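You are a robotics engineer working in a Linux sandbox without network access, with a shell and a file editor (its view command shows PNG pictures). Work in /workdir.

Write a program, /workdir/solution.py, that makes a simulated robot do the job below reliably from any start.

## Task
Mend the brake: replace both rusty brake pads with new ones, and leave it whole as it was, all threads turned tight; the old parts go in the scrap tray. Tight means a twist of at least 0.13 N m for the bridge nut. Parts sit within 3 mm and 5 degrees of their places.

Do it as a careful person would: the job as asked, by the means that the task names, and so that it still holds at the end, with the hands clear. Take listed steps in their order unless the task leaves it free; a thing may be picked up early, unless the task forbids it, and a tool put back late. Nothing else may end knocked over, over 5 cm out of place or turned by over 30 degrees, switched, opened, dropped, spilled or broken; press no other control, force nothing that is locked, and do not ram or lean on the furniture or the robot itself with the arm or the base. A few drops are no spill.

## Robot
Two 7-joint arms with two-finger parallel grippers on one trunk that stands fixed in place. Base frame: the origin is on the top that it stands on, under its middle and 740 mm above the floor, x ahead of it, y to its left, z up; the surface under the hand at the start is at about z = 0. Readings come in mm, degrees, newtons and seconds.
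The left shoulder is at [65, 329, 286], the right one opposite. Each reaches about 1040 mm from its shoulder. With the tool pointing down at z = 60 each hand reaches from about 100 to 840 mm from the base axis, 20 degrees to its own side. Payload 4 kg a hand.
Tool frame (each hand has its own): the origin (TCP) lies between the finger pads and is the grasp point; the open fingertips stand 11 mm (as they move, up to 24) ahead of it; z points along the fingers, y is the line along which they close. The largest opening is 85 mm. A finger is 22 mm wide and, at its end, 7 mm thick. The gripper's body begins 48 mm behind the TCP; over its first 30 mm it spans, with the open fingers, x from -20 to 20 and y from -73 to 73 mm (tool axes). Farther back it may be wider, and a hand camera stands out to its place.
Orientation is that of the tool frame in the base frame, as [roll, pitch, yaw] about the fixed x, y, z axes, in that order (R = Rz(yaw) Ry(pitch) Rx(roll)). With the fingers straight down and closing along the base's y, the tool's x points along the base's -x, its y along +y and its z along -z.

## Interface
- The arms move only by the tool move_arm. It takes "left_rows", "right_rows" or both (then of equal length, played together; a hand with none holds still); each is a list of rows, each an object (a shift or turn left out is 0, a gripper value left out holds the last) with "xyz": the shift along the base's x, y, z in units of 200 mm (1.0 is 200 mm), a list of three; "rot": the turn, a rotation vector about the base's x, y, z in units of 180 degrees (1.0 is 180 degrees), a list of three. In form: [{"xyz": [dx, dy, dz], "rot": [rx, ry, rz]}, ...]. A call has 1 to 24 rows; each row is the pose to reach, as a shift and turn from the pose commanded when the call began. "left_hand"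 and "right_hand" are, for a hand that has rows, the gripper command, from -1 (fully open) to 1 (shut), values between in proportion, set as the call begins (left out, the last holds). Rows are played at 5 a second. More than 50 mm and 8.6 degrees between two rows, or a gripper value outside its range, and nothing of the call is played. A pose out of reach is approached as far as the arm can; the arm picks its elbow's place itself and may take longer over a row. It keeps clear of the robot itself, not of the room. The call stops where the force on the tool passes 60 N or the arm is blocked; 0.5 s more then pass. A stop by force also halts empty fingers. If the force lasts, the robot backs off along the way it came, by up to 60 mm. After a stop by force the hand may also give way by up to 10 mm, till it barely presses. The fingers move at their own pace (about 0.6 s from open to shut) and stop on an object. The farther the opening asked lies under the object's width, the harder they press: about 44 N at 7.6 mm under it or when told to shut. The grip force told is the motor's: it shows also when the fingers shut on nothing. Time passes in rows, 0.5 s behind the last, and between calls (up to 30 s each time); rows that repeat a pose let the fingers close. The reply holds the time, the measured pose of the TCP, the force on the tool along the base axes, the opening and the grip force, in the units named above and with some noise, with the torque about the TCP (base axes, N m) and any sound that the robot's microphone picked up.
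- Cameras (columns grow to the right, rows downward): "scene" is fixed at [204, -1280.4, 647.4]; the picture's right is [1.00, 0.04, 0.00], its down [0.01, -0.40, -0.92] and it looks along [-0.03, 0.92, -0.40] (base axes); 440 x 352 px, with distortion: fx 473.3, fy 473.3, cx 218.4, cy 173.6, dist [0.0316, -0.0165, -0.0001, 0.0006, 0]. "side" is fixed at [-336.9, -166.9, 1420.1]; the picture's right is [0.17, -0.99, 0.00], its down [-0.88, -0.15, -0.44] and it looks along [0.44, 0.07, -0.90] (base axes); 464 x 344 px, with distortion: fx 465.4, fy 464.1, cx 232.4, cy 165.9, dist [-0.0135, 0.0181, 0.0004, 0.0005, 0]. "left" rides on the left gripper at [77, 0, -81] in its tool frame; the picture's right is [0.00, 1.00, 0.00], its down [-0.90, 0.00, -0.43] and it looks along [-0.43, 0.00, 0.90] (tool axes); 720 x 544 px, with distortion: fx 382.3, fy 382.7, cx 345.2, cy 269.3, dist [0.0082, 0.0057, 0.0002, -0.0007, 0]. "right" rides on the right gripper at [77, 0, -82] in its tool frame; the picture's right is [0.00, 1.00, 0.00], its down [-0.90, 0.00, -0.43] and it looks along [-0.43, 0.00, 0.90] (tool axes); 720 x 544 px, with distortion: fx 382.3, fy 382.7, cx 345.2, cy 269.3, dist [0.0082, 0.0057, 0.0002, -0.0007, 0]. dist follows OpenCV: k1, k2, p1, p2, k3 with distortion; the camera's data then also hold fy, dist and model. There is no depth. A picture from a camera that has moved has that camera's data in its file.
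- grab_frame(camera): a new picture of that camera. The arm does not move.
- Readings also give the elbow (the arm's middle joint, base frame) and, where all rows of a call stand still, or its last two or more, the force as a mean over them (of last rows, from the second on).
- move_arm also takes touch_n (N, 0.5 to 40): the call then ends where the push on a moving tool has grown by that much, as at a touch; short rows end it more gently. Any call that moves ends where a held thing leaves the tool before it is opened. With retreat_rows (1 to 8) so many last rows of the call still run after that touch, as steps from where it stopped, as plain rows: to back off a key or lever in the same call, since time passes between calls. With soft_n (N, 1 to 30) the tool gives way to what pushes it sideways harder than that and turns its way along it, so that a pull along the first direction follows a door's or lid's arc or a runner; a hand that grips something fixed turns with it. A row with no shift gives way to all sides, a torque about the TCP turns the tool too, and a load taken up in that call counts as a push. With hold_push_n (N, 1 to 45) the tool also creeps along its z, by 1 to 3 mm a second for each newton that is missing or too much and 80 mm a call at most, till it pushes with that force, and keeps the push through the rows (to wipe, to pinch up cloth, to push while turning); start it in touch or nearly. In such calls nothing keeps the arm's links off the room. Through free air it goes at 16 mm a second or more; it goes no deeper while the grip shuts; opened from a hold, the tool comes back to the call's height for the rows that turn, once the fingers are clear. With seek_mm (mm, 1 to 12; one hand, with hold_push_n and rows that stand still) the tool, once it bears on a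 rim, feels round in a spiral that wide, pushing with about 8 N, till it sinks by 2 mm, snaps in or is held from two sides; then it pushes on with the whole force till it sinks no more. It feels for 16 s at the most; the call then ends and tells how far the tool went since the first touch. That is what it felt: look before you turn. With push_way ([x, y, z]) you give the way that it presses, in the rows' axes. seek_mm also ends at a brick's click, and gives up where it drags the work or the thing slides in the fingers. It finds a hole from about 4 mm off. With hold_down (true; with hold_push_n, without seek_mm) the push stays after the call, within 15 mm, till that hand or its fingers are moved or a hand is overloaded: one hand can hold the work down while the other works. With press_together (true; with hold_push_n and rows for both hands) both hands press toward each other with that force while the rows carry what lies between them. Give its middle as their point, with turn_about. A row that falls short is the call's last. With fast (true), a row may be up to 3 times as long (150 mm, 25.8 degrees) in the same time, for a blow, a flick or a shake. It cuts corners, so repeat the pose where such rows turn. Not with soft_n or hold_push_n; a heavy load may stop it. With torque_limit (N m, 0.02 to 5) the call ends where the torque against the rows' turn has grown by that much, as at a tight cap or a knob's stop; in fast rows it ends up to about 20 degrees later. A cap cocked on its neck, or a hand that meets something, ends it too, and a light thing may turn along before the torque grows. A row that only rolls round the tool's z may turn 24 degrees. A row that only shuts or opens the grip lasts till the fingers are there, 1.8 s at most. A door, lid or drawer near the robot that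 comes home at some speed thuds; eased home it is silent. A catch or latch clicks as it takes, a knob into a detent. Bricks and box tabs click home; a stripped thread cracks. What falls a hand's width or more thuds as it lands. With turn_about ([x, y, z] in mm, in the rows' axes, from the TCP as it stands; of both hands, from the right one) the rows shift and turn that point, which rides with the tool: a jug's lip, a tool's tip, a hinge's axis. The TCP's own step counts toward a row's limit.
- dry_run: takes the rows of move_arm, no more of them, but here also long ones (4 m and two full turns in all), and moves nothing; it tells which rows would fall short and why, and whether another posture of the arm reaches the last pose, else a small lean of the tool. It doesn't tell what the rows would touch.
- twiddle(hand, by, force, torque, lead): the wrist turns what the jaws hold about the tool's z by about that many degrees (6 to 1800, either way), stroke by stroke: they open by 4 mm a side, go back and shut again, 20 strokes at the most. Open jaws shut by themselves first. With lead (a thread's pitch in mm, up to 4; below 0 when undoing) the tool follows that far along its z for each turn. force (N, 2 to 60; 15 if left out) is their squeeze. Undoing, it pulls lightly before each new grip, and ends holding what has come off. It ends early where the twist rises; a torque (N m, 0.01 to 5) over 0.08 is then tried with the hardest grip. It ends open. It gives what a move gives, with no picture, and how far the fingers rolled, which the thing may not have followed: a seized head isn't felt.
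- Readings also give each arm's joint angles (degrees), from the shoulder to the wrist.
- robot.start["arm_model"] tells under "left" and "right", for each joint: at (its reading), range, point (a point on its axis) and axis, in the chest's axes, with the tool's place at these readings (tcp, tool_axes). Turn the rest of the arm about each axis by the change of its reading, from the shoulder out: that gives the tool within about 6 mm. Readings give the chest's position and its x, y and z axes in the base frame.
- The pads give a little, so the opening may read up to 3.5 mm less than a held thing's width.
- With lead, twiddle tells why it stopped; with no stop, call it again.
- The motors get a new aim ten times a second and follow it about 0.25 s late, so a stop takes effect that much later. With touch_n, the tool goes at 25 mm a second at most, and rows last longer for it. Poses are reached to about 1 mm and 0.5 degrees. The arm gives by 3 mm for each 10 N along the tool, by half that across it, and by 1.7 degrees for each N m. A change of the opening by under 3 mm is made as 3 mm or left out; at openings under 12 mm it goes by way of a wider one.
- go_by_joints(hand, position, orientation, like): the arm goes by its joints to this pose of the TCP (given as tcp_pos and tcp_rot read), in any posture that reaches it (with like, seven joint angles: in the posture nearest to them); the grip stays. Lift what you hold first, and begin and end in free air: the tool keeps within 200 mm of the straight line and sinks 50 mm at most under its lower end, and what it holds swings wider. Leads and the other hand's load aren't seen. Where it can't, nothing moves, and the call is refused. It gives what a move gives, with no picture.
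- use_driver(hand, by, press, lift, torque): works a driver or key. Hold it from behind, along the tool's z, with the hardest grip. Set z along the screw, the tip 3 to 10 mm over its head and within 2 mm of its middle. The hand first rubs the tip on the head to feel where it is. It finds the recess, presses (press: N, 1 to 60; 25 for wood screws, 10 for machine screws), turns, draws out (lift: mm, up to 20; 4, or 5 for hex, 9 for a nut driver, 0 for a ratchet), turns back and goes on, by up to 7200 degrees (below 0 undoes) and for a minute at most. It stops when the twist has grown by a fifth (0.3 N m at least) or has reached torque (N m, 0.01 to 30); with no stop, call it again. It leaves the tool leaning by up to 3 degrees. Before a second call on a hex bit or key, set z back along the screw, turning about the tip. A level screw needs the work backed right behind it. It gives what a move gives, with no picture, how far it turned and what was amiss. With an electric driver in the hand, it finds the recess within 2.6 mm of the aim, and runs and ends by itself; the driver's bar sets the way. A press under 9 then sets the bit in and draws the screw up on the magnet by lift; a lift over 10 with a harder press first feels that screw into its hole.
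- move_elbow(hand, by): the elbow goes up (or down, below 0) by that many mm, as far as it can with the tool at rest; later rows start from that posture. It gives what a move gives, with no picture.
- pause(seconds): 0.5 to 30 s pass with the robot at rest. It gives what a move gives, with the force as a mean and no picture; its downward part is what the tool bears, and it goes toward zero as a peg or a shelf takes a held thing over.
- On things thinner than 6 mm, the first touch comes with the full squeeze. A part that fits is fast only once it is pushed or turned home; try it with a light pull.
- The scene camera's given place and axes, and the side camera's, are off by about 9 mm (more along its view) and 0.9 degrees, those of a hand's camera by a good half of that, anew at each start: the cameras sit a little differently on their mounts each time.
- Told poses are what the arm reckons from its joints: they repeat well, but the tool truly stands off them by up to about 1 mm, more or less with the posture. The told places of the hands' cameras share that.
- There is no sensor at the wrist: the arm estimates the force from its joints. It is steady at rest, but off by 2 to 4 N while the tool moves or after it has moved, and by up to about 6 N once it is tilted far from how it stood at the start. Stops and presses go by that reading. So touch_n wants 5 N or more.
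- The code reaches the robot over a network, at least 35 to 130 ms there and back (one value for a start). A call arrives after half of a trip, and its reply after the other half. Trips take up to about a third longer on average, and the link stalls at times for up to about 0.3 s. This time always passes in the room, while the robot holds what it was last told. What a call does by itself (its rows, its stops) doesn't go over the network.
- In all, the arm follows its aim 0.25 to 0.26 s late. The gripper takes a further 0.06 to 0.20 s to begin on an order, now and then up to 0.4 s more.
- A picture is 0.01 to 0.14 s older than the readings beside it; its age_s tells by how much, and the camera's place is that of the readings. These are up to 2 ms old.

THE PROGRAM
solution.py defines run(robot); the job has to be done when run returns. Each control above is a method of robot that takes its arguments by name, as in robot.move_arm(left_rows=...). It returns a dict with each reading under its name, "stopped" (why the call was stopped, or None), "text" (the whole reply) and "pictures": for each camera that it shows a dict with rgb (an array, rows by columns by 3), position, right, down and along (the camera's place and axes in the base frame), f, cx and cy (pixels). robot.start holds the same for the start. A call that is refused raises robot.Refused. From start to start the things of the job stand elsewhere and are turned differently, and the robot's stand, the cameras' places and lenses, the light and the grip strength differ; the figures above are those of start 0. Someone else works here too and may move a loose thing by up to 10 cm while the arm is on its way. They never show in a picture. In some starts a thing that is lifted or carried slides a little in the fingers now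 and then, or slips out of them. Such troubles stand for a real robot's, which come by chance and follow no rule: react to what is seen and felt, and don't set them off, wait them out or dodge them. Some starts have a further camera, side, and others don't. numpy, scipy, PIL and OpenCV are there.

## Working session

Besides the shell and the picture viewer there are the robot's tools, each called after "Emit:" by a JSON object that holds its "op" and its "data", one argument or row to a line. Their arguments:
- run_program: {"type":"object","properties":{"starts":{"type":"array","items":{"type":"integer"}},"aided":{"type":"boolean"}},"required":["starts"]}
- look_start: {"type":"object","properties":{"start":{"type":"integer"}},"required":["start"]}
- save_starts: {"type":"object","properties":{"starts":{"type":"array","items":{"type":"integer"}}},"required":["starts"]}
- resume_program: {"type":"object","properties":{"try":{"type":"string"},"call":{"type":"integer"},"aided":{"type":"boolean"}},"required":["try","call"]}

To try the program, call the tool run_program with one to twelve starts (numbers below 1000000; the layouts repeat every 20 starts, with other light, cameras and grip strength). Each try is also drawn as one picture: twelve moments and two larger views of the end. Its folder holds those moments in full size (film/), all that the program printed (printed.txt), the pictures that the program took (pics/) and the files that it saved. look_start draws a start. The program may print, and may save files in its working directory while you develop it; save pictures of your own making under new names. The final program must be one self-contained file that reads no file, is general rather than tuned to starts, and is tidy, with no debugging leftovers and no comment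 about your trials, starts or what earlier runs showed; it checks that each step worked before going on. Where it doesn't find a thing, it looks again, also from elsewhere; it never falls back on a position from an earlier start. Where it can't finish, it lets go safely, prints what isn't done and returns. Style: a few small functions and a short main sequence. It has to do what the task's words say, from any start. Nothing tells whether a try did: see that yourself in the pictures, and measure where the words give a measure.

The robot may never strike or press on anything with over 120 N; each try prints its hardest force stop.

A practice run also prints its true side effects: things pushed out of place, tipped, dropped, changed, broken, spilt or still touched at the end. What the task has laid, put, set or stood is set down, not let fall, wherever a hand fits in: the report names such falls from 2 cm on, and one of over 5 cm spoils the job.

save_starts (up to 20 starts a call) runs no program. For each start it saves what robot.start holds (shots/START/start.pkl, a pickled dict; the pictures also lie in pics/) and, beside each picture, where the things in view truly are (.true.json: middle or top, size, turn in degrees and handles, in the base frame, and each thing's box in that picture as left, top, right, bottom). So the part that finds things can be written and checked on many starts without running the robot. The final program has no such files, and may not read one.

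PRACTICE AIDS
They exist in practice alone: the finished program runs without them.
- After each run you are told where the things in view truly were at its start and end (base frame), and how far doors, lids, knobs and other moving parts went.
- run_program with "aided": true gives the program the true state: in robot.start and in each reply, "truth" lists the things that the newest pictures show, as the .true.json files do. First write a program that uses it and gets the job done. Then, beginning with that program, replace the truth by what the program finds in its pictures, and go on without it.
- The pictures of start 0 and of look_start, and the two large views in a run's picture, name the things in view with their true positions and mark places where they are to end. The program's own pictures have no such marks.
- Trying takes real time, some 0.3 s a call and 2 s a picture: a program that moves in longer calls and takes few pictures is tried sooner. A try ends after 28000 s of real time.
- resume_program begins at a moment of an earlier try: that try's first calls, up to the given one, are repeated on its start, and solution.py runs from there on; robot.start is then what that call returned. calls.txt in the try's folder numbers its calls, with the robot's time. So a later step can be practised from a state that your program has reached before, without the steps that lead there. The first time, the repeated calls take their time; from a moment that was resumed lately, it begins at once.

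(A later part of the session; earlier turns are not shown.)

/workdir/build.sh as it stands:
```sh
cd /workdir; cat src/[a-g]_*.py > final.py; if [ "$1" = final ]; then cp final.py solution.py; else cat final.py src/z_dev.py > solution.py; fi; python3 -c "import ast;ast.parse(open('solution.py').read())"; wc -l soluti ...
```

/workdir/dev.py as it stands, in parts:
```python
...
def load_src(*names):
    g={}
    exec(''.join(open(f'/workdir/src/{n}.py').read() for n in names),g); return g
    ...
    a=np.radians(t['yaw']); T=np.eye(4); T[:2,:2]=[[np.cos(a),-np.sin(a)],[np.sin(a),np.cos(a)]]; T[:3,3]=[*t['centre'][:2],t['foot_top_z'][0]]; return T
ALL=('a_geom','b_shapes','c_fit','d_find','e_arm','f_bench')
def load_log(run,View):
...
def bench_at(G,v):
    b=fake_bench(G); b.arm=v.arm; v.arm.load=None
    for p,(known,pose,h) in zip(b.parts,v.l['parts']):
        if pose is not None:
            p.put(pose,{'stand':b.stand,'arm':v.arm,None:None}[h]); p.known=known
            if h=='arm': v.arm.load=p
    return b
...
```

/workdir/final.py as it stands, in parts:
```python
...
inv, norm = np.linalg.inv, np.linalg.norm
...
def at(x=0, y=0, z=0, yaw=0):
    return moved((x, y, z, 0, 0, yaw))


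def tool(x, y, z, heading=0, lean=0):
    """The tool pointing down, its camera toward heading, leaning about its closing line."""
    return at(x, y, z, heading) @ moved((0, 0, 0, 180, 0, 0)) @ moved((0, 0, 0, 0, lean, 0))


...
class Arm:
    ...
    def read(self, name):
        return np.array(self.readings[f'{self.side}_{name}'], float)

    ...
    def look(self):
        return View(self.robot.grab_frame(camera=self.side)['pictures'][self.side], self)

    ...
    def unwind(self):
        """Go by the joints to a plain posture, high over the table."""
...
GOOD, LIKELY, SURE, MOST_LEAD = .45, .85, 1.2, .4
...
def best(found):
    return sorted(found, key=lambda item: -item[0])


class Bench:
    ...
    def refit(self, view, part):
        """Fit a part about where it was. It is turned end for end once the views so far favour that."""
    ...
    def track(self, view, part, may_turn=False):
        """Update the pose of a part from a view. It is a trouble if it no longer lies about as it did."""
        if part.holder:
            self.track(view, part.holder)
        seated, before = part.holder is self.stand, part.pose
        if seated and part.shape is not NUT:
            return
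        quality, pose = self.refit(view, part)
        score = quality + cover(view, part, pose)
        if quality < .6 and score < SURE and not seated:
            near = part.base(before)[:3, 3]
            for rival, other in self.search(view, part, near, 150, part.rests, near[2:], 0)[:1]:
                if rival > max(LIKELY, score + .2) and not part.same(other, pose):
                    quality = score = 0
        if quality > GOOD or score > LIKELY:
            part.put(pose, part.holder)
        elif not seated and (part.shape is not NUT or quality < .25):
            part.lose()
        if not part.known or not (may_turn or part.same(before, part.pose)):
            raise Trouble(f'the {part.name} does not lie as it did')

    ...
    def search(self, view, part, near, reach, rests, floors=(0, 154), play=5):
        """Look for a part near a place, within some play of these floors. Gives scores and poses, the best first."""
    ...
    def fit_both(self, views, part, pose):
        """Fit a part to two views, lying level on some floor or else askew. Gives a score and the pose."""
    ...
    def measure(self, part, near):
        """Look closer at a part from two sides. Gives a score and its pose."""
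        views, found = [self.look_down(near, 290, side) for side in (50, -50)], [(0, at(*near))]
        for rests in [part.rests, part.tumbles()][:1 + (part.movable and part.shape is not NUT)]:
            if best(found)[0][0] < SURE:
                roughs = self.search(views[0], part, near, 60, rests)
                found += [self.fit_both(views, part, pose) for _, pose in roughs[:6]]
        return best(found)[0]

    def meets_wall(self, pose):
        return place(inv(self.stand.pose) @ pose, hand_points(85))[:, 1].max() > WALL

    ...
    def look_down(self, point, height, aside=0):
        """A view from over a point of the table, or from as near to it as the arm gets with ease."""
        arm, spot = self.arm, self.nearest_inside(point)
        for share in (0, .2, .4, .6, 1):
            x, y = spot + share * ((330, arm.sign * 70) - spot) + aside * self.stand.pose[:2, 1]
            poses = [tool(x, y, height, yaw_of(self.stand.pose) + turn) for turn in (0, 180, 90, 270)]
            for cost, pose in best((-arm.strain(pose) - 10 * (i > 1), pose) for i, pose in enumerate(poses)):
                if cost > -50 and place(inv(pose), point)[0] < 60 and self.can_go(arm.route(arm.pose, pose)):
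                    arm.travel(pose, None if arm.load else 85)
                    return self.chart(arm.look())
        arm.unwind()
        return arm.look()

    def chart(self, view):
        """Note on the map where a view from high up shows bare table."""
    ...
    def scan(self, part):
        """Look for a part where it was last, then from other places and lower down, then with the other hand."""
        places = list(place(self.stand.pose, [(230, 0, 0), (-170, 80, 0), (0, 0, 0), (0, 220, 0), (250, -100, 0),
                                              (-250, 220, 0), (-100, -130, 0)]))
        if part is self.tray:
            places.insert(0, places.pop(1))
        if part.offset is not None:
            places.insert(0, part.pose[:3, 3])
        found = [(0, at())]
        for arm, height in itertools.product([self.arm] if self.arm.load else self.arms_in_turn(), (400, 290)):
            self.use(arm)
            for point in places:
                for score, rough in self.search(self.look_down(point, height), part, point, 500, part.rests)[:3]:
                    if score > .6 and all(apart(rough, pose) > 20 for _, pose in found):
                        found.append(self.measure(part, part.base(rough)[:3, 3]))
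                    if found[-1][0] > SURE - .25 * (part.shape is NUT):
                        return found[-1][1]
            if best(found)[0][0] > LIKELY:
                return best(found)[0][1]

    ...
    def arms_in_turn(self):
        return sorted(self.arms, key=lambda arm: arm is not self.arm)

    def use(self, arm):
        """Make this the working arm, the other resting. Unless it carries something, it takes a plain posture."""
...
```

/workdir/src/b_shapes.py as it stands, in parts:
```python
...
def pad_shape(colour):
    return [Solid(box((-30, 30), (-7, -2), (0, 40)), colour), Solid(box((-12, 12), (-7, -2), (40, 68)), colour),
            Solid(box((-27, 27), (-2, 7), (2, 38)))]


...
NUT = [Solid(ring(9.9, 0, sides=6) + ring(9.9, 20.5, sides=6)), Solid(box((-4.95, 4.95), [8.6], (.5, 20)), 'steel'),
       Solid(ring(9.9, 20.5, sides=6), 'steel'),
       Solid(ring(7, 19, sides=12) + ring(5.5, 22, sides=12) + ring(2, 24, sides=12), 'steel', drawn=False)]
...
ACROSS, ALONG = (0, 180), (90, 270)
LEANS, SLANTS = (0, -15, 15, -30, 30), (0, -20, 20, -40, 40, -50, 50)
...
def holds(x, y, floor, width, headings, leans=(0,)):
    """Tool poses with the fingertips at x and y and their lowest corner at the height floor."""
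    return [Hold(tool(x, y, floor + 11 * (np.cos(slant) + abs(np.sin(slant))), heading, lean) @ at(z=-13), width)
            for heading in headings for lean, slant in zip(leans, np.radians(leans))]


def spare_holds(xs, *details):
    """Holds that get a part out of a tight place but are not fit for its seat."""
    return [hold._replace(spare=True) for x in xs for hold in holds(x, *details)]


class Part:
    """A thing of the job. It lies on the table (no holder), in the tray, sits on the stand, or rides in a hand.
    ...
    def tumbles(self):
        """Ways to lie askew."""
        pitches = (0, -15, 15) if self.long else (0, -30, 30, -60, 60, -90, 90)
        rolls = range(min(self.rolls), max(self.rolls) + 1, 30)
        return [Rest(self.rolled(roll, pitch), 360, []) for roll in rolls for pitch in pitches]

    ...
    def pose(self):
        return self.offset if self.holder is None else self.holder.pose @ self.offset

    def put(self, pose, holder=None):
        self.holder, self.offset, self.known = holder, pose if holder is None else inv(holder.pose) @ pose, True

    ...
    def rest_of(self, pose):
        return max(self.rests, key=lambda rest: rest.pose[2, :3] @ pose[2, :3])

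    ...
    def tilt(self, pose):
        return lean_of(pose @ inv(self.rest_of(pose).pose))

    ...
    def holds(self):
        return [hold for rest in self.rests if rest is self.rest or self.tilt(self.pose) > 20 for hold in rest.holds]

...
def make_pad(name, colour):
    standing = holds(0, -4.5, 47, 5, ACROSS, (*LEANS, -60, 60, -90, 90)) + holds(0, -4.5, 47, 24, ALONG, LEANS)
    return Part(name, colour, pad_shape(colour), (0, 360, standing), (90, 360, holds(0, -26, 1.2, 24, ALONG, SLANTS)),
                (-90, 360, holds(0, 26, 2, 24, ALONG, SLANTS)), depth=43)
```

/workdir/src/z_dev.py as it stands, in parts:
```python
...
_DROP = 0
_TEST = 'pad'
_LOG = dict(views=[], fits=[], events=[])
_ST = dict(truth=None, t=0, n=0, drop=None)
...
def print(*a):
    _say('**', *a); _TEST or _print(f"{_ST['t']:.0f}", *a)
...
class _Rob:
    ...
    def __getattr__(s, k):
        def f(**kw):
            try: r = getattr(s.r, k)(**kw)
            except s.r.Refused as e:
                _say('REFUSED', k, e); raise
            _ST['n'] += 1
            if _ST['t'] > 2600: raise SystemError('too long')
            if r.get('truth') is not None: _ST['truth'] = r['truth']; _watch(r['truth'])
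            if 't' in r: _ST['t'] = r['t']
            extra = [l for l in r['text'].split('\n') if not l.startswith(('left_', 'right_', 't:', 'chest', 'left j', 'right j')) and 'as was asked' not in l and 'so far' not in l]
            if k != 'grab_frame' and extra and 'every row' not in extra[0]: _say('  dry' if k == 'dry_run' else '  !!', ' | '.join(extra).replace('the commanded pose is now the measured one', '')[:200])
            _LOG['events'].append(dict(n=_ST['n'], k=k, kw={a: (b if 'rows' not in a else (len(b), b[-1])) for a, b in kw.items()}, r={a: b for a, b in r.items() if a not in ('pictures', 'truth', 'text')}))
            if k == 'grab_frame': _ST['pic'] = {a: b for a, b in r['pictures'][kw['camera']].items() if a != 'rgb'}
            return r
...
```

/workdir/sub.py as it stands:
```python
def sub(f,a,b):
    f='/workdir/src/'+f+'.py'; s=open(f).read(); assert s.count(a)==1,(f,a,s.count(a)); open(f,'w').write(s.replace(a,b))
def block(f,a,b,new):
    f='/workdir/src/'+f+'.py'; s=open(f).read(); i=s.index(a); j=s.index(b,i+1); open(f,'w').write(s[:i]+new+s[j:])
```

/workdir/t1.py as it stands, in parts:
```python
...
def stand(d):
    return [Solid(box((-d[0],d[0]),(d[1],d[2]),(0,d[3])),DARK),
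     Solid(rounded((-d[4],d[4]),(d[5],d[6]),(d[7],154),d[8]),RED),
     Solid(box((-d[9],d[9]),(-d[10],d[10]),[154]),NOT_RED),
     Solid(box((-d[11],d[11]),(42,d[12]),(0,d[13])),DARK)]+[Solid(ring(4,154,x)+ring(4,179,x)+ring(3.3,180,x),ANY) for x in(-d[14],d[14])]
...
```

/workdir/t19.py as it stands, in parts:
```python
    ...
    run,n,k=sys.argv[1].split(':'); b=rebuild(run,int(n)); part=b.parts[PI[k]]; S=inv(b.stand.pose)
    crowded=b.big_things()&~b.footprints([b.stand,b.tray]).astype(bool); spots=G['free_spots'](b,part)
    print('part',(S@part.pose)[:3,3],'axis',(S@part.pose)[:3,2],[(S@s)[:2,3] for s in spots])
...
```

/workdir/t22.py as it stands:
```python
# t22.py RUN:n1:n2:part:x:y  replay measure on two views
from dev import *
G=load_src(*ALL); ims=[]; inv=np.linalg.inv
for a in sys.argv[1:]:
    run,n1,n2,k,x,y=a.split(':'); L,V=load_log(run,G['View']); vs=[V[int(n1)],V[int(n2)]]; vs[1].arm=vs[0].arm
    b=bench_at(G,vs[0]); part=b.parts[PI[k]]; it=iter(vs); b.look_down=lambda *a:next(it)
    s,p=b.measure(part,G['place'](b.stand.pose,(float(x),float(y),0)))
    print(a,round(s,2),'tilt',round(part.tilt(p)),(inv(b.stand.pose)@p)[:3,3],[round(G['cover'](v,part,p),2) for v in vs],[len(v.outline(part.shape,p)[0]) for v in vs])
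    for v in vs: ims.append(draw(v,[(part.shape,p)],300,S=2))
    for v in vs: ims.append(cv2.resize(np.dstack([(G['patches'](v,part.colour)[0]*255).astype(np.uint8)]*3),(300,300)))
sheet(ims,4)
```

View /workdir/v/o.png

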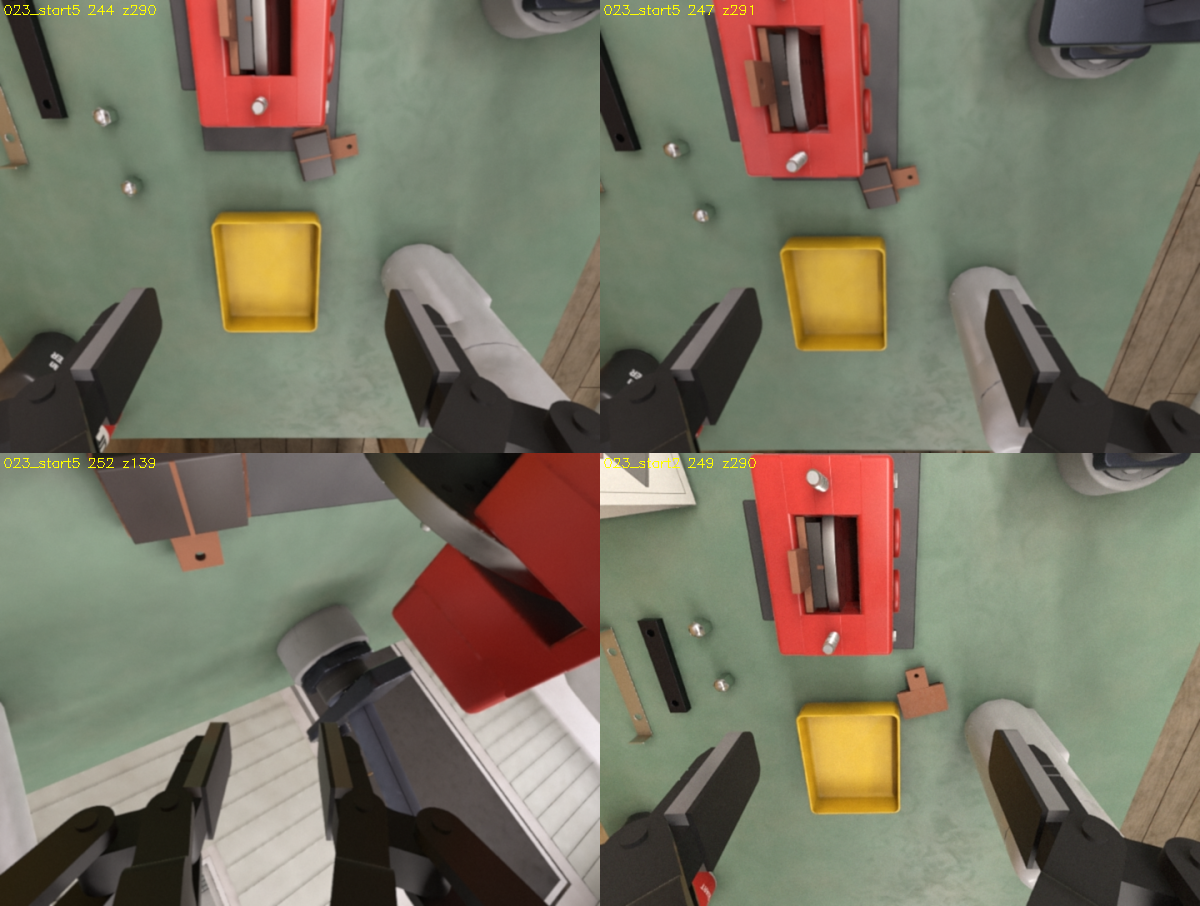

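```bash
cd /workdir && python3 - <<'E'
from sub import *
block('f_bench', "        views, found = [self.look_down(near, 290", "    def meets_wall", '''        views, found = [self.look_down(near, 290, side) for side in (50, -50)], (0, at(*near))
        for margin, rests in [(0, part.rests), (.2, part.tumbles())][:1 + (part.movable and part.shape is not NUT)]:
            if found[0] < SURE:
                roughs = self.search(views[0], part, near, 60, rests)
                fits = [self.fit_both(views, part, pose) for _, pose in roughs[:6]]
                found = best([found] + [fitted for fitted in fits if fitted[0] > found[0] + margin])[0]
        return found

''')
sub('f_bench', "        for share in (0, .2, .4, .6, 1):\n", "        for share in (0, .2, .4, .6, 1) * 2:\n")
sub('f_bench', """                    return self.chart(arm.look())
        arm.unwind()
""", """                    return self.chart(arm.look())
            if share == 1:
                arm.unwind()
""")
sub('f_bench', """        found = [(0, at())]
        for arm, height in itertools.product([self.arm] if self.arm.load else self.arms_in_turn(), (400, 290)):
            self.use(arm)
""", """        for arm, height in itertools.product([self.arm] if self.arm.load else self.arms_in_turn(), (400, 290)):
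            self.use(arm)
            found = [(0, at())]
""")
block('b_shapes', "    return Part(name, colour, pad_shape(colour)", "\0", "") if 0 else None
s=open('/workdir/src/b_shapes.py').read(); i=s.index("    return Part(name, colour, pad_shape(colour)")
s=s[:i]+'''    lying = [(90 * s, 360, holds(0, -26 * s, floor, 24, ALONG, SLANTS) + spare_holds([0], 14 * s, 2, 60, ALONG, SLANTS)
              + spare_holds([0], 0, floor, 68, ACROSS, SLANTS) + spare_holds((-25, 25), 14 * s, 2, 40, ACROSS, SLANTS))
             for s, floor in ((1, 1.2), (-1, 2))]
    return Part(name, colour, pad_shape(colour), (0, 360, standing), *lying, depth=43)
'''
open('/workdir/src/b_shapes.py','w').write(s)
E
python3 t19.py 023_start2:252:old0 | cut -c1-110 | grep -v "cost inf" | grep -v "inf, inf" | head; python3 t22.py 023_start5:244:247:old0:-120:-28
cat > t23.py <<'E'
from dev import *
G=load_src(*ALL); R=[]
for run in sys.argv[1:]:
    L,V=load_log(run,G['View'])
    for line in open(f'runs/{run}/trace.txt'):
        if '  fit bridge nut' not in line: continue
        n=int(line.split()[1][1:]); v=V[n]; b=bench_at(G,v); ps=[p for p in b.nuts if p.known and p.holder is None]
        if not ps or v.tool[2,3]>200: continue
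        part=min(ps,key=lambda p:G['apart'](p.pose,v.tool))
        if not part.upright: continue
        T=[t for t in v.l['truth'] or [] if t['name']=='bridge nut']; d=min([np.linalg.norm(np.array(t['centre'][:2])-part.pose[:2,3])+t['tilt'] for t in T]+[99])
        q,p=b.refit(v,part); R.append((q,G['cover'](v,part,p),d,v.tool[2,3]))
R=np.array(R); ok=R[R[:,2]<5]; print(len(ok),'q',np.percentile(ok[:,0],[0,2,10,50]),'c',np.percentile(ok[:,1],[0,2,10,50]),'sum',np.percentile(ok[:,:2].sum(1),[0,2,10,50])); print(R[R[:,2]>=5]); print(ok[ok[:,0]<.36])
E
python3 t23.py $(cd runs; ls -d 016_* 018_* 021_* 022_* 023_*)
```

```text
part [-97.58  -2.35 235.18] axis [0.01 0.02 1.  ] [array([-270.,  190.]), array([-320.,  180.]), array([-290.,
5 1 dir [-0. -0. -1.] cam [0.6 0.8] cost 1.0 [np.float64(38.0), np.float64(5.0)] low 281.0 []
5 16 dir [-0.2 -0.2 -1. ] cam [0.5 0.8] cost 19.0 [np.float64(0.0), np.float64(5.0)] low 281.1 []
5 14 dir [ 0.1  0.2 -1. ] cam [0.6 0.8] cost 16.0 [inf, np.float64(77.0)] low 281.4 []
5 31 dir [-0.3 -0.4 -0.9] cam [0.5 0.7] cost 42.0 [np.float64(0.0), np.float64(4.0)] low 281.3 []
5 61 dir [-0.5 -0.7 -0.5] cam [0.3 0.4] cost 103.0 [np.float64(0.0), np.float64(4.0)] low 256.1 []
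5 89 dir [-0.6 -0.8  0. ] cam [-0. -0.] cost 176.0 [np.float64(0.0), np.float64(4.0)] low 195.3 []
5 1 dir [-0. -0. -1.] cam [-0.6 -0.8] cost 1.0 [np.float64(101.0), np.float64(4.0)] low 281.0 []
5 14 dir [ 0.1  0.2 -1. ] cam [-0.6 -0.8] cost 16.0 [inf, np.float64(75.0)] low 281.4 []
5 16 dir [-0.2 -0.2 -1. ] cam [-0.5 -0.8] cost 19.0 [np.float64(64.0), np.float64(4.0)] low 281.1 []
023_start5:244:247:old0:-120:-28 1.32 tilt 29 [-119.86  -27.83   17.18] [np.float32(0.67), np.float32(0.59)] [102, 71]
82 q [0.16 0.3  0.36 0.69] c [0.59 0.62 0.64 0.86] sum [0.82 0.93 1.   1.57]
[[  0.     0.    75.56  67.4 ]
 [  0.     0.    66.15 137.7 ]]
[[  0.31   0.63   1.26  77.  ]
 [  0.32   0.65   0.7   76.4 ]
 [  0.34   0.64   0.27  77.6 ]
 [  0.32   0.63   2.18 137.2 ]
 [  0.3    0.64   3.5   68.3 ]
 [  0.36   0.64   0.86  77.7 ]
 [  0.16   0.66   1.36  78.1 ]
 [  0.34   0.59   0.25  77.6 ]]
```

```bash
cd /workdir && python3 - <<'E'
from sub import *
sub('f_bench', "(part.shape is not NUT or quality < .25)", "(part.shape is not NUT or score < .6)")
s=open('t19.py').read().replace("    crowded=b.big","""    if not part.known:
        L,V=load_log(run,G['View']); ns=[l['n'] for l in L['views'] if l['n']<=int(n)][-2:]; vs=[V[k] for k in ns]; vs[1].arm=vs[0].arm; it=iter(vs); b.look_down=lambda *a:next(it)
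        part.put(b.measure(part,G['place'](b.stand.pose,(float(sys.argv[2]),float(sys.argv[3]),0)))[1])
    crowded=b.big""",1); open('t19.py','w').write(s)
s=open('t22.py').read().replace("    s,p=b.measure","""    F=b.fit_both
    def fb(vs,part,pose):
        r=F(vs,part,pose); print('  ',round(r[0],2),round(part.tilt(pose)),'>',round(part.tilt(r[1])),part.rests.index(part.rest_of(r[1])) if 0 else '',(inv(b.stand.pose)@r[1])[:3,3],[round(float(G['cover'](v,part,r[1])),2) for v in vs]); return r
    b.fit_both=fb
    s,p=b.measure"""); open('t22.py','w').write(s)
E
python3 t19.py 023_start2:249:old0 -200 -89 | cut -c1-110 | grep -v "cost inf" | grep -v "inf, inf" | head; python3 t22.py 023_start5:244:247:old0:-120:-28;  python3 t19.py 022_start12:269:bridge -34 103 | cut -c1-90 | grep -v "cost inf"
```

```text
part [-199.76  -88.89    5.41] axis [0.96 0.26 0.09] [array([-270.,  190.]), array([-320.,  180.]), array([-29
68 21 dir [ 0.2 -0.3 -0.9] cam [ 0.2 -0.9] cost 159.0 [inf, np.float64(23.0)] low 7.7 []
68 40 dir [-0.1  0.6 -0.8] cam [ 0.3 -0.7] cost 179.0 [inf, np.float64(88.0)] low 6.3 []
68 41 dir [ 0.2 -0.6 -0.8] cam [ 0.1 -0.7] cost 184.0 [np.float64(53.0), inf] low 6.2 []
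68 50 dir [-0.1  0.7 -0.6] cam [ 0.2 -0.6] cost 193.0 [inf, np.float64(50.0)] low 2.2 []
68 21 dir [ 0.2 -0.3 -0.9] cam [-0.2  0.9] cost 160.0 [inf, np.float64(18.0)] low 7.7 []
68 40 dir [-0.1  0.6 -0.8] cam [-0.3  0.7] cost 188.0 [inf, np.float64(87.0)] low 6.3 []
68 50 dir [-0.1  0.7 -0.6] cam [-0.2  0.6] cost 201.0 [inf, np.float64(50.0)] low 5.2 []
40 21 dir [ 0.2 -0.3 -0.9] cam [ 0.2 -0.9] cost 170.0 [inf, np.float64(49.0)] low 1.4 []
40 40 dir [-0.1  0.6 -0.8] cam [ 0.3 -0.7] cost 183.0 [inf, np.float64(70.0)] low 1.2 []
   1.04 0 > 0  [-115.52  -28.42   14.43] [0.52, 0.51]
   1.04 0 > 0  [-115.52  -28.42   14.43] [0.52, 0.51]
   0.74 0 > 0  [-104.36  -74.23   -0.07] [0.54, 0.43]
   0.66 0 > 0  [-105.03  -72.09   -0.07] [0.51, 0.38]
   0.88 0 > 0  [-113.07  -26.99   14.43] [0.28, 0.3]
   0.88 0 > 0  [-113.07  -26.98   14.43] [0.28, 0.3]
   1.3 30 > 29  [-119.52  -27.93   18.72] [0.66, 0.58]
   1.32 30 > 29  [-119.86  -27.83   17.18] [0.67, 0.59]
   1.3 32 > 30  [-119.32  -27.87   19.36] [0.66, 0.58]
   1.29 33 > 30  [-119.83  -28.23   17.01] [0.67, 0.56]
   1.04 0 > 0  [-115.52  -28.42   14.43] [0.52, 0.51]
   1.04 0 > 0  [-115.52  -28.42   14.43] [0.52, 0.51]
023_start5:244:247:old0:-120:-28 1.32 tilt 29 [-119.86  -27.83   17.18] [np.float32(0.67), np.float32(0.59)] [102, 71]
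part [-33.94 103.15   0.38] axis [0. 0. 1.] [array([-50., 240.]), array([-110.,  240.]), a
22 0 dir [ 0.  0. -1.] cam [-1.  0.] cost 0.0 [np.float64(24.0), np.float64(2.0)] low 1.7 
22 15 dir [ 0.3 -0.  -1. ] cam [-1.  0.] cost 18.0 [np.float64(14.0), np.float64(1.0)] low
22 30 dir [ 0.5 -0.  -0.9] cam [-0.9  0. ] cost 40.0 [np.float64(6.0), np.float64(1.0)] lo
22 0 dir [-0. -0. -1.] cam [ 1. -0.] cost 0.0 [np.float64(2.0), np.float64(34.0)] low 1.7 
22 15 dir [ 0.3 -0.  -1. ] cam [ 1. -0.] cost 18.0 [np.float64(3.0), np.float64(39.0)] low
22 30 dir [ 0.5 -0.  -0.9] cam [ 0.9 -0. ] cost 40.0 [np.float64(3.0), np.float64(42.0)] l
```

View /workdir/v/o.png

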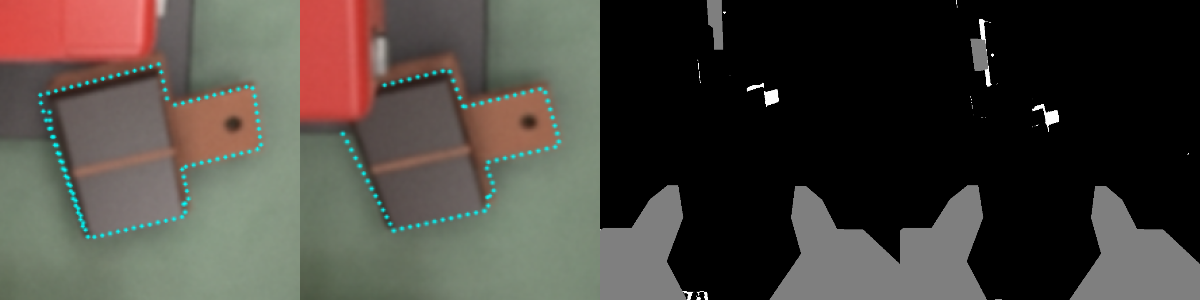

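```bash
cd /workdir && python3 - <<'E'
from sub import *
sub('z_dev', "_TEST = 'pad'", "_TEST = None")
sub('z_dev', "            if _ST['t'] > 2600: raise SystemError('too long')\n", "            if _TEST and _ST['t'] > 2600: raise SystemError('too long')\n")
E
sh build.sh
```

```text
1554 solution.py
```

Emit:
{"op": "run_program", "data": {
  "starts": [25,26,27,28,29,30,31,32,33,34],
  "aided": false
}}

```text
start 25: the program ran to its end; ended at 896 s after 503 calls; force stops 0; side effects: none; picture: runs/024_start25/film.png
truly, at the start (base frame, mm): new brake pad middle [294.0, -207.0, 42.0], turned -67.0 degrees; new brake pad middle [346.0, -185.0, 42.0], turned -67.0 degrees; pad retainer clip middle [250.0, 50.0, 164.0], turned -90.0 degrees; black caliper bridge middle [250.0, 50.0, 162.0], turned -90.0 degrees; bridge nut middle [250.0, 97.0, 180.0], turned -90.0 degrees; bridge nut middle [250.0, 3.0, 180.0], turned -90.0 degrees; rusty brake pad middle [238.0, 50.0, 145.0], turned -90.0 degrees; rusty brake pad middle [262.0, 50.0, 145.0], turned 90.0 degrees; scrap top [260.0, 320.0, 4.0], turned -90.0 degrees; brake stand middle [255.0, 50.0, 90.0], turned -90.0 degrees; slotted pad block middle [320.0, -196.0, 11.0], turned -67.0 degrees; scrap tray middle [260.0, 320.0, 18.0], turned -90.0 degrees; black spin-on filter middle [600.0, 470.0, 41.0], turned -90.0 degrees; brake leaflet middle [531.0, -344.0, 133.0], turned -85.0 degrees; caliper paint can middle [580.0, 600.0, 63.0], turned -90.0 degrees
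truly, at the end (base frame, mm): new brake pad middle [238.0, 50.0, 145.0], turned -91.0 degrees; new brake pad middle [262.0, 50.0, 145.0], turned 89.0 degrees; pad retainer clip middle [250.0, 50.0, 164.0], turned -91.0 degrees; black caliper bridge middle [250.0, 49.0, 162.0], turned -91.0 degrees; bridge nut middle [251.0, 97.0, 180.0], turned -107.0 degrees; bridge nut middle [249.0, 3.0, 180.0], turned -164.0 degrees; rusty brake pad middle [283.0, 355.0, 38.0], turned -90.0 degrees; rusty brake pad middle [287.0, 285.0, 38.0], turned 90.0 degrees; scrap top [260.0, 320.0, 4.0], turned -90.0 degrees; brake stand middle [255.0, 50.0, 90.0], turned -91.0 degrees
896 the brake is mended

start 26: the program ran to its end; ended at 1210 s after 669 calls; force stops 0; side effects: none; picture: runs/024_start26/film.png
truly, at the start (base frame, mm): new brake pad middle [49.0, -226.0, 42.0], turned -84.0 degrees; new brake pad middle [105.0, -220.0, 42.0], turned -84.0 degrees; pad retainer clip middle [200.0, -50.0, 164.0], turned -90.0 degrees; black caliper bridge middle [200.0, -50.0, 162.0], turned -90.0 degrees; bridge nut middle [200.0, -3.0, 180.0], turned -90.0 degrees; bridge nut middle [200.0, -97.0, 180.0], turned -90.0 degrees; rusty brake pad middle [188.0, -50.0, 145.0], turned -90.0 degrees; rusty brake pad middle [212.0, -50.0, 145.0], turned 90.0 degrees; scrap top [210.0, 220.0, 4.0], turned -90.0 degrees; brake leaflet middle [414.0, -434.0, 133.0], turned -96.0 degrees; brake stand middle [205.0, -50.0, 90.0], turned -90.0 degrees; scrap tray middle [210.0, 220.0, 18.0], turned -90.0 degrees
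truly, at the end (base frame, mm): new brake pad middle [212.0, -48.0, 145.0], turned 90.0 degrees; new brake pad middle [190.0, -47.0, 145.0], turned -90.0 degrees; pad retainer clip middle [200.0, -47.0, 164.0], turned -90.0 degrees; black caliper bridge middle [202.0, -48.0, 162.0], turned -90.0 degrees; bridge nut middle [201.0, 0.0, 180.0], turned -52.0 degrees; bridge nut middle [201.0, -94.0, 180.0], turned 59.0 degrees; rusty brake pad middle [232.0, 184.0, 38.0], turned -90.0 degrees; rusty brake pad middle [233.0, 251.0, 38.0], turned 90.0 degrees; scrap top [210.0, 220.0, 4.0], turned -90.0 degrees
343 the bridge nut slipped out of the fingers
390 the bridge slipped out of the fingers
673 the clip does not lie as it did
956 the left arm did not get to [385.  30. 132.]
981 the left arm did not get to [385.  30. 132.]
1007 the left arm did not get to [385.  30. 132.]
1210 the brake is mended

start 27: the program ran to its end; ended at 1320 s after 757 calls; force stops 0; side effects: none; picture: runs/024_start27/film.png
truly, at the start (base frame, mm): new brake pad middle [110.0, -171.0, 42.0], turned -103.0 degrees; new brake pad middle [164.0, -184.0, 42.0], turned -103.0 degrees; pad retainer clip middle [200.0, 50.0, 164.0], turned -90.0 degrees; black caliper bridge middle [200.0, 50.0, 162.0], turned -90.0 degrees; bridge nut middle [200.0, 97.0, 180.0], turned -90.0 degrees; bridge nut middle [200.0, 3.0, 180.0], turned -90.0 degrees; rusty brake pad middle [188.0, 50.0, 145.0], turned -90.0 degrees; rusty brake pad middle [212.0, 50.0, 145.0], turned 90.0 degrees; scrap top [210.0, 320.0, 4.0], turned -90.0 degrees; black spin-on filter middle [550.0, 470.0, 41.0], turned -90.0 degrees; caliper paint can middle [530.0, 600.0, 63.0], turned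 -90.0 degrees; brake stand middle [205.0, 50.0, 90.0], turned -90.0 degrees; brake leaflet middle [434.0, -342.0, 133.0], turned -74.0 degrees; scrap tray middle [210.0, 320.0, 18.0], turned -90.0 degrees
truly, at the end (base frame, mm): new brake pad middle [187.0, 50.0, 145.0], turned -91.0 degrees; new brake pad middle [210.0, 50.0, 145.0], turned 89.0 degrees; pad retainer clip middle [199.0, 51.0, 164.0], turned -91.0 degrees; black caliper bridge middle [198.0, 50.0, 162.0], turned -91.0 degrees; bridge nut middle [199.0, 97.0, 180.0], turned -63.0 degrees; bridge nut middle [198.0, 3.0, 180.0], turned -177.0 degrees; rusty brake pad middle [233.0, 284.0, 38.0], turned -90.0 degrees; rusty brake pad middle [233.0, 356.0, 38.0], turned 90.0 degrees; scrap top [210.0, 320.0, 4.0], turned -90.0 degrees; brake stand middle [203.0, 50.0, 90.0], turned -91.0 degrees
200 the bridge nut slipped out of the fingers
645 the new pad slipped out of the fingers
670 the fingers did not shut squarely on the new pad
792 the new pad does not lie as it did
914 the bridge slipped out of the fingers
1320 the brake is mended

start 28: the program ran to its end; ended at 1073 s after 635 calls; force stops 0; side effects: none; picture: runs/024_start28/film.png
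truly, at the start (base frame, mm): new brake pad middle [183.0, -148.0, 42.0], turned -60.0 degrees; new brake pad middle [231.0, -120.0, 42.0], turned -60.0 degrees; pad retainer clip middle [250.0, 100.0, 164.0], turned -90.0 degrees; black caliper bridge middle [250.0, 100.0, 162.0], turned -90.0 degrees; bridge nut middle [250.0, 147.0, 180.0], turned -90.0 degrees; bridge nut middle [250.0, 53.0, 180.0], turned -90.0 degrees; rusty brake pad middle [238.0, 100.0, 145.0], turned -90.0 degrees; rusty brake pad middle [262.0, 100.0, 145.0], turned 90.0 degrees; scrap top [260.0, 370.0, 4.0], turned -90.0 degrees; brake leaflet middle [524.0, -146.0, 133.0], turned -81.0 degrees; brake stand middle [255.0, 100.0, 90.0], turned -90.0 degrees; black spin-on filter middle [600.0, 520.0, 41.0], turned -90.0 degrees; caliper paint can middle [580.0, 650.0, 63.0], turned -90.0 degrees; scrap tray middle [260.0, 370.0, 18.0], turned -90.0 degrees
truly, at the end (base frame, mm): new brake pad middle [262.0, 101.0, 145.0], turned 89.0 degrees; new brake pad middle [237.0, 100.0, 145.0], turned -91.0 degrees; pad retainer clip middle [250.0, 100.0, 164.0], turned 89.0 degrees; black caliper bridge middle [250.0, 100.0, 162.0], turned -91.0 degrees; bridge nut middle [250.0, 148.0, 180.0], turned 85.0 degrees; bridge nut middle [249.0, 54.0, 180.0], turned 74.0 degrees; rusty brake pad middle [283.0, 405.0, 38.0], turned 90.0 degrees; rusty brake pad middle [284.0, 337.0, 38.0], turned 90.0 degrees; scrap top [260.0, 370.0, 4.0], turned -90.0 degrees; brake stand middle [254.0, 101.0, 90.0], turned -91.0 degrees
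619 the fingers did not shut squarely on the bridge
1073 the brake is mended

start 29: the program ran to its end; ended at 1159 s after 650 calls; force stops 0; side effects: none; picture: runs/024_start29/film.png
truly, at the start (base frame, mm): new brake pad middle [432.0, -297.0, 42.0], turned -61.0 degrees; new brake pad middle [481.0, -270.0, 42.0], turned -61.0 degrees; pad retainer clip middle [318.0, -106.0, 164.0], turned -45.0 degrees; black caliper bridge middle [318.0, -106.0, 162.0], turned -45.0 degrees; bridge nut middle [285.0, -73.0, 180.0], turned -45.0 degrees; bridge nut middle [351.0, -139.0, 180.0], turned -45.0 degrees; rusty brake pad middle [310.0, -114.0, 145.0], turned -45.0 degrees; rusty brake pad middle [326.0, -98.0, 145.0], turned 135.0 degrees; scrap top [134.0, 92.0, 4.0], turned -45.0 degrees; brake stand middle [322.0, -103.0, 90.0], turned -45.0 degrees; slotted pad block middle [456.0, -283.0, 11.0], turned -61.0 degrees
truly, at the end (base frame, mm): new brake pad middle [329.0, -96.0, 145.0], turned 135.0 degrees; new brake pad middle [312.0, -112.0, 145.0], turned -45.0 degrees; pad retainer clip middle [320.0, -104.0, 164.0], turned -46.0 degrees; black caliper bridge middle [321.0, -105.0, 162.0], turned -46.0 degrees; bridge nut middle [287.0, -70.0, 180.0], turned -174.0 degrees; bridge nut middle [353.0, -138.0, 180.0], turned -171.0 degrees; rusty brake pad middle [176.0, 82.0, 38.0], turned -45.0 degrees; rusty brake pad middle [126.0, 131.0, 38.0], turned 135.0 degrees; scrap top [134.0, 92.0, 4.0], turned -45.0 degrees
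766 the bridge slipped out of the fingers
1159 the brake is mended

start 30: the program ran to its end; ended at 1621 s after 995 calls; force stops 0; side effects: none; picture: runs/024_start30/film.png
truly, at the start (base frame, mm): new brake pad middle [201.0, -160.0, 42.0], turned -74.0 degrees; new brake pad middle [255.0, -144.0, 42.0], turned -74.0 degrees; pad retainer clip middle [350.0, 100.0, 164.0], turned -90.0 degrees; black caliper bridge middle [350.0, 100.0, 162.0], turned -90.0 degrees; bridge nut middle [350.0, 147.0, 180.0], turned -90.0 degrees; bridge nut middle [350.0, 53.0, 180.0], turned -90.0 degrees; rusty brake pad middle [338.0, 100.0, 145.0], turned -90.0 degrees; rusty brake pad middle [362.0, 100.0, 145.0], turned 90.0 degrees; scrap top [360.0, 370.0, 4.0], turned -90.0 degrees; brake stand middle [355.0, 100.0, 90.0], turned -90.0 degrees; brake leaflet middle [551.0, -243.0, 133.0], turned -88.0 degrees
truly, at the end (base frame, mm): new brake pad middle [361.0, 100.0, 145.0], turned 90.0 degrees; new brake pad middle [338.0, 101.0, 145.0], turned -90.0 degrees; pad retainer clip middle [349.0, 100.0, 164.0], turned 90.0 degrees; black caliper bridge middle [350.0, 100.0, 162.0], turned -90.0 degrees; bridge nut middle [349.0, 148.0, 180.0], turned 103.0 degrees; bridge nut middle [349.0, 54.0, 180.0], turned -147.0 degrees; rusty brake pad middle [335.0, 405.0, 38.0], turned 89.0 degrees; rusty brake pad middle [382.0, 335.0, 38.0], turned -90.0 degrees; scrap top [360.0, 370.0, 4.0], turned -90.0 degrees; brake stand middle [354.0, 101.0, 90.0], turned -90.0 degrees
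413 the clip slipped out of the fingers
665 the new pad does not lie as it did
720 the clip does not lie as it did
892 the clip does not lie as it did
973 the fingers did not shut squarely on the clip
1280 the fingers did not shut squarely on the bridge
1620 the brake is mended

start 31: the program ran to its end; ended at 1140 s after 633 calls; force stops 0; side effects: none; picture: runs/024_start31/film.png
truly, at the start (base frame, mm): new brake pad middle [248.0, -293.0, 42.0], turned -92.0 degrees; new brake pad middle [304.0, -295.0, 42.0], turned -92.0 degrees; pad retainer clip middle [200.0, -100.0, 164.0], turned -90.0 degrees; black caliper bridge middle [200.0, -100.0, 162.0], turned -90.0 degrees; bridge nut middle [200.0, -53.0, 180.0], turned -90.0 degrees; bridge nut middle [200.0, -147.0, 180.0], turned -90.0 degrees; rusty brake pad middle [188.0, -100.0, 145.0], turned -90.0 degrees; rusty brake pad middle [212.0, -100.0, 145.0], turned 90.0 degrees; scrap top [210.0, 170.0, 4.0], turned -90.0 degrees; brake leaflet middle [478.0, -418.0, 133.0], turned -89.0 degrees; slotted pad block middle [276.0, -294.0, 11.0], turned -92.0 degrees; brake stand middle [205.0, -100.0, 90.0], turned -90.0 degrees
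truly, at the end (base frame, mm): new brake pad middle [211.0, -98.0, 145.0], turned 90.0 degrees; new brake pad middle [188.0, -99.0, 145.0], turned -90.0 degrees; pad retainer clip middle [200.0, -100.0, 164.0], turned -90.0 degrees; black caliper bridge middle [200.0, -99.0, 162.0], turned -90.0 degrees; bridge nut middle [200.0, -52.0, 180.0], turned 64.0 degrees; bridge nut middle [200.0, -146.0, 180.0], turned -180.0 degrees; rusty brake pad middle [233.0, 135.0, 38.0], turned -90.0 degrees; rusty brake pad middle [233.0, 202.0, 38.0], turned 90.0 degrees
212 the bridge nut slipped out of the fingers
541 the new pad does not seem to sit in its seat
774 the right arm did not get to [377.   7.  87.]
1140 the brake is mended

start 32: the program ran to its end; ended at 939 s after 536 calls; force stops 0; side effects: none; picture: runs/024_start32/film.png
truly, at the start (base frame, mm): new brake pad middle [270.0, -241.0, 42.0], turned -104.0 degrees; new brake pad middle [325.0, -255.0, 42.0], turned -104.0 degrees; pad retainer clip middle [200.0, -50.0, 164.0], turned -90.0 degrees; black caliper bridge middle [200.0, -50.0, 162.0], turned -90.0 degrees; bridge nut middle [200.0, -3.0, 180.0], turned -90.0 degrees; bridge nut middle [200.0, -97.0, 180.0], turned -90.0 degrees; rusty brake pad middle [188.0, -50.0, 145.0], turned -90.0 degrees; rusty brake pad middle [212.0, -50.0, 145.0], turned 90.0 degrees; scrap top [210.0, 220.0, 4.0], turned -90.0 degrees; brake stand middle [205.0, -50.0, 90.0], turned -90.0 degrees; brake leaflet middle [504.0, -451.0, 133.0], turned -90.0 degrees; slotted pad block middle [298.0, -248.0, 11.0], turned -104.0 degrees; scrap tray middle [210.0, 220.0, 18.0], turned -90.0 degrees
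truly, at the end (base frame, mm): new brake pad middle [188.0, -48.0, 145.0], turned -89.0 degrees; new brake pad middle [211.0, -48.0, 145.0], turned 90.0 degrees; pad retainer clip middle [199.0, -49.0, 164.0], turned -89.0 degrees; black caliper bridge middle [199.0, -49.0, 162.0], turned -90.0 degrees; bridge nut middle [199.0, -1.0, 180.0], turned -177.0 degrees; bridge nut middle [200.0, -95.0, 180.0], turned -122.0 degrees; rusty brake pad middle [232.0, 184.0, 38.0], turned -90.0 degrees; rusty brake pad middle [233.0, 251.0, 38.0], turned 90.0 degrees; scrap top [210.0, 220.0, 4.0], turned -90.0 degrees
938 the brake is mended

start 33: the program ran to its end; ended at 1029 s after 564 calls; force stops 0; side effects: none; picture: runs/024_start33/film.png
truly, at the start (base frame, mm): new brake pad middle [180.0, -322.0, 42.0], turned -111.0 degrees; new brake pad middle [232.0, -343.0, 42.0], turned -111.0 degrees; pad retainer clip middle [150.0, -100.0, 164.0], turned -90.0 degrees; black caliper bridge middle [150.0, -100.0, 162.0], turned -90.0 degrees; bridge nut middle [150.0, -53.0, 180.0], turned -90.0 degrees; bridge nut middle [150.0, -147.0, 180.0], turned -90.0 degrees; rusty brake pad middle [138.0, -100.0, 145.0], turned -90.0 degrees; rusty brake pad middle [162.0, -100.0, 145.0], turned 90.0 degrees; scrap top [160.0, 170.0, 4.0], turned -90.0 degrees; brake leaflet middle [435.0, -503.0, 133.0], turned -85.0 degrees; brake stand middle [155.0, -100.0, 90.0], turned -90.0 degrees
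truly, at the end (base frame, mm): new brake pad middle [161.0, -100.0, 145.0], turned 90.0 degrees; new brake pad middle [137.0, -100.0, 145.0], turned -90.0 degrees; pad retainer clip middle [150.0, -101.0, 164.0], turned -89.0 degrees; black caliper bridge middle [149.0, -101.0, 162.0], turned -90.0 degrees; bridge nut middle [149.0, -53.0, 180.0], turned 58.0 degrees; bridge nut middle [149.0, -147.0, 180.0], turned -4.0 degrees; rusty brake pad middle [183.0, 134.0, 38.0], turned -90.0 degrees; rusty brake pad middle [186.0, 204.0, 38.0], turned 90.0 degrees; scrap top [160.0, 170.0, 4.0], turned -90.0 degrees
1029 the brake is mended

start 34: the program ran to its end; ended at 913 s after 505 calls; force stops 0; side effects: none; picture: runs/024_start34/film.png
truly, at the start (base frame, mm): new brake pad middle [94.0, -185.0, 42.0], turned -52.0 degrees; new brake pad middle [138.0, -151.0, 42.0], turned -52.0 degrees; pad retainer clip middle [200.0, 50.0, 164.0], turned -90.0 degrees; black caliper bridge middle [200.0, 50.0, 162.0], turned -90.0 degrees; bridge nut middle [200.0, 97.0, 180.0], turned -90.0 degrees; bridge nut middle [200.0, 3.0, 180.0], turned -90.0 degrees; rusty brake pad middle [188.0, 50.0, 145.0], turned -90.0 degrees; rusty brake pad middle [212.0, 50.0, 145.0], turned 90.0 degrees; scrap top [210.0, 320.0, 4.0], turned -90.0 degrees; brake stand middle [205.0, 50.0, 90.0], turned -90.0 degrees; caliper paint can middle [530.0, 600.0, 63.0], turned -90.0 degrees; black spin-on filter middle [550.0, 470.0, 41.0], turned -90.0 degrees; brake leaflet middle [489.0, -233.0, 133.0], turned -92.0 degrees; slotted pad block middle [116.0, -168.0, 11.0], turned -52.0 degrees
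truly, at the end (base frame, mm): new brake pad middle [212.0, 53.0, 145.0], turned 90.0 degrees; new brake pad middle [189.0, 52.0, 145.0], turned -90.0 degrees; pad retainer clip middle [201.0, 52.0, 164.0], turned -90.0 degrees; black caliper bridge middle [201.0, 53.0, 162.0], turned -90.0 degrees; bridge nut middle [200.0, 99.0, 180.0], turned 76.0 degrees; bridge nut middle [200.0, 5.0, 180.0], turned -172.0 degrees; rusty brake pad middle [233.0, 283.0, 38.0], turned 90.0 degrees; rusty brake pad middle [237.0, 354.0, 38.0], turned 90.0 degrees; scrap top [210.0, 320.0, 4.0], turned -90.0 degrees; brake stand middle [205.0, 53.0, 90.0], turned -90.0 degrees
912 the brake is mended
```

```bash
cd /workdir; cat tq.py; grep -h "tighten" runs/024_*/trace.txt | awk '{print $4,$5,$6}' | tr '\n' ';'; echo; awk '$1>=925 && $1<=1060' runs/024_start26/trace.txt | grep -v search | cut -c1-230 | head -24
```

```text
import pickle,sys,numpy as np
for run in sys.argv[1:]:
    L=pickle.load(open(f'runs/{run}/log.pkl','rb')); E=L['events']; print('==',run, 'grip force',max(e['r'].get('left_gripper_force',0) for e in E))
    on=False; line=''
    for e in E:
        r=e['r']
        if 'left_tcp_pos' not in r: continue
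        tz,w,y=r['left_wrist_torque'][2],r['left_gripper_width'],(r['left_tcp_rot'][2]-180+180)%360-180
        if 'torque' in (r['stopped'] or ''): on=True; line+=f"\n#{e['n']} STOP y{y:.0f} z{r['left_tcp_pos'][2]:.1f} w{w} T{tz}"; continue
        if not on: continue
        if e['k']=='pause': line+=f" {tz:.2f}"
        else:
            rows=e['kw'].get('left_rows')
            if rows and (rows[0]>3 or abs(rows[1]['xyz'][2])>.1): on=False; continue
            line+=f" |y{y:.0f} w{w} {tz:.2f}"
    print(line)
True 0.39 194.7;True 0.47 194.6;True 0.47 193.3;True 0.68 195.0;True 0.51 193.7;True 0.47 194.1;False -0.1 199.9;False -0.02 199.0;False -0.06 198.0;False 0.1 195.5;False -0.09 194.7;True 0.66 193.5;False -0.05 201.3;False 0.0 200.7;False -0.09 198.9;False -0.16 197.0;False -0.01 196.3;True 0.35 196.5;False 0.51 193.6;True 0.63 192.8;False 0.05 197.5;True 0.44 196.2;True 0.56 193.9;True 0.68 194.1;True 0.18 194.3;True 0.39 193.5;False 0.03 197.3;True 0.61 194.5;True 0.62 194.2;True 0.39 194.7;False -0.03 195.4;True 0.52 193.9;True 0.35 194.8;True 0.44 193.8;
926 #523   tighten True 0.47 193.3
928 #525 ===== mount_nut bridge nut cpu 54
943 #534   fit bridge nut z55 q0.62 lead 0.40 
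953 #537 choose left bridge nut w20 rest1>0 lean 40>50 twist 8 -81 [-101  148    9] [-70 220   0] cpu 60
956 #538   !! left hand out of reach, approached as far as the arm can: row 6 (row 6: joint 6 at its end (1 is at the shoulder); short by 9.0 mm and 2.0 degrees)
956 #538 ** the left arm did not get to [385.  30. 132.]
958 #540   !! left hand out of reach, approached as far as the arm can: row 1 (row 1: joint 6 at its end (1 is at the shoulder); short by 5.0 mm and 1.0 degrees)
959 #541   !! left hand out of reach, approached as far as the arm can: row 1 (row 1: joint 6 at its end (1 is at the shoulder); short by 5.0 mm and 0.0 degrees)
960 #542   !! left hand out of reach, approached as far as the arm can: row 2 (row 2: joint 6 at its end (1 is at the shoulder); short by 5.0 mm and 1.0 degrees)
962 #544   !! left hand out of reach, approached as far as the arm can: row 1 (row 1: joint 6 at its end (1 is at the shoulder); short by 31.0 mm and 0.0 degrees)
978 #551 choose left bridge nut w20 rest1>0 lean 40>50 twist 8 -81 [-101  148    9] [-70 220   0] cpu 67
981 #552   !! left hand out of reach, approached as far as the arm can: row 6 (row 6: joint 6 at its end (1 is at the shoulder); short by 8.0 mm and 2.0 degrees)
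981 #552 ** the left arm did not get to [385.  30. 132.]
984 #554   !! left hand out of reach, approached as far as the arm can: row 1 (row 1: joint 6 at its end (1 is at the shoulder); short by 7.0 mm and 0.0 degrees)
985 #555   !! left hand out of reach, approached as far as the arm can: row 1 (row 1: joint 6 at its end (1 is at the shoulder); short by 4.0 mm and 1.0 degrees)
986 #556   !! left hand out of reach, approached as far as the arm can: row 2 (row 2: joint 6 at its end (1 is at the shoulder); short by 6.0 mm and 1.0 degrees)
988 #559   !! left hand out of reach, approached as far as the arm can: row 1 (row 1: joint 6 at its end (1 is at the shoulder); short by 32.0 mm and 0.0 degrees)
1005 #566 choose left bridge nut w20 rest1>0 lean 40>50 twist 8 -81 [-101  148    9] [-70 220   0] cpu 74
1007 #567   !! left hand out of reach, approached as far as the arm can: row 6 (row 6: joint 6 at its end (1 is at the shoulder); short by 7.0 mm and 1.0 degrees)
1007 #567 ** the left arm did not get to [385.  30. 132.]
1009 #569   !! left hand out of reach, approached as far as the arm can: row 1 (row 1: joint 6 at its end (1 is at the shoulder); short by 4.0 mm and 0.0 degrees)
1010 #570   !! left hand out of reach, approached as far as the arm can: row 1 (row 1: joint 6 at its end (1 is at the shoulder); short by 4.0 mm and 1.0 degrees)
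1011 #571   !! left hand out of reach, approached as far as the arm can: row 2 (row 2: joint 6 at its end (1 is at the shoulder); short by 6.0 mm and 1.0 degrees)
1013 #574   !! left hand out of reach, approached as far as the arm can: row 1 (row 1: joint 6 at its end (1 is at the shoulder); short by 32.0 mm and 1.0 degrees)
```

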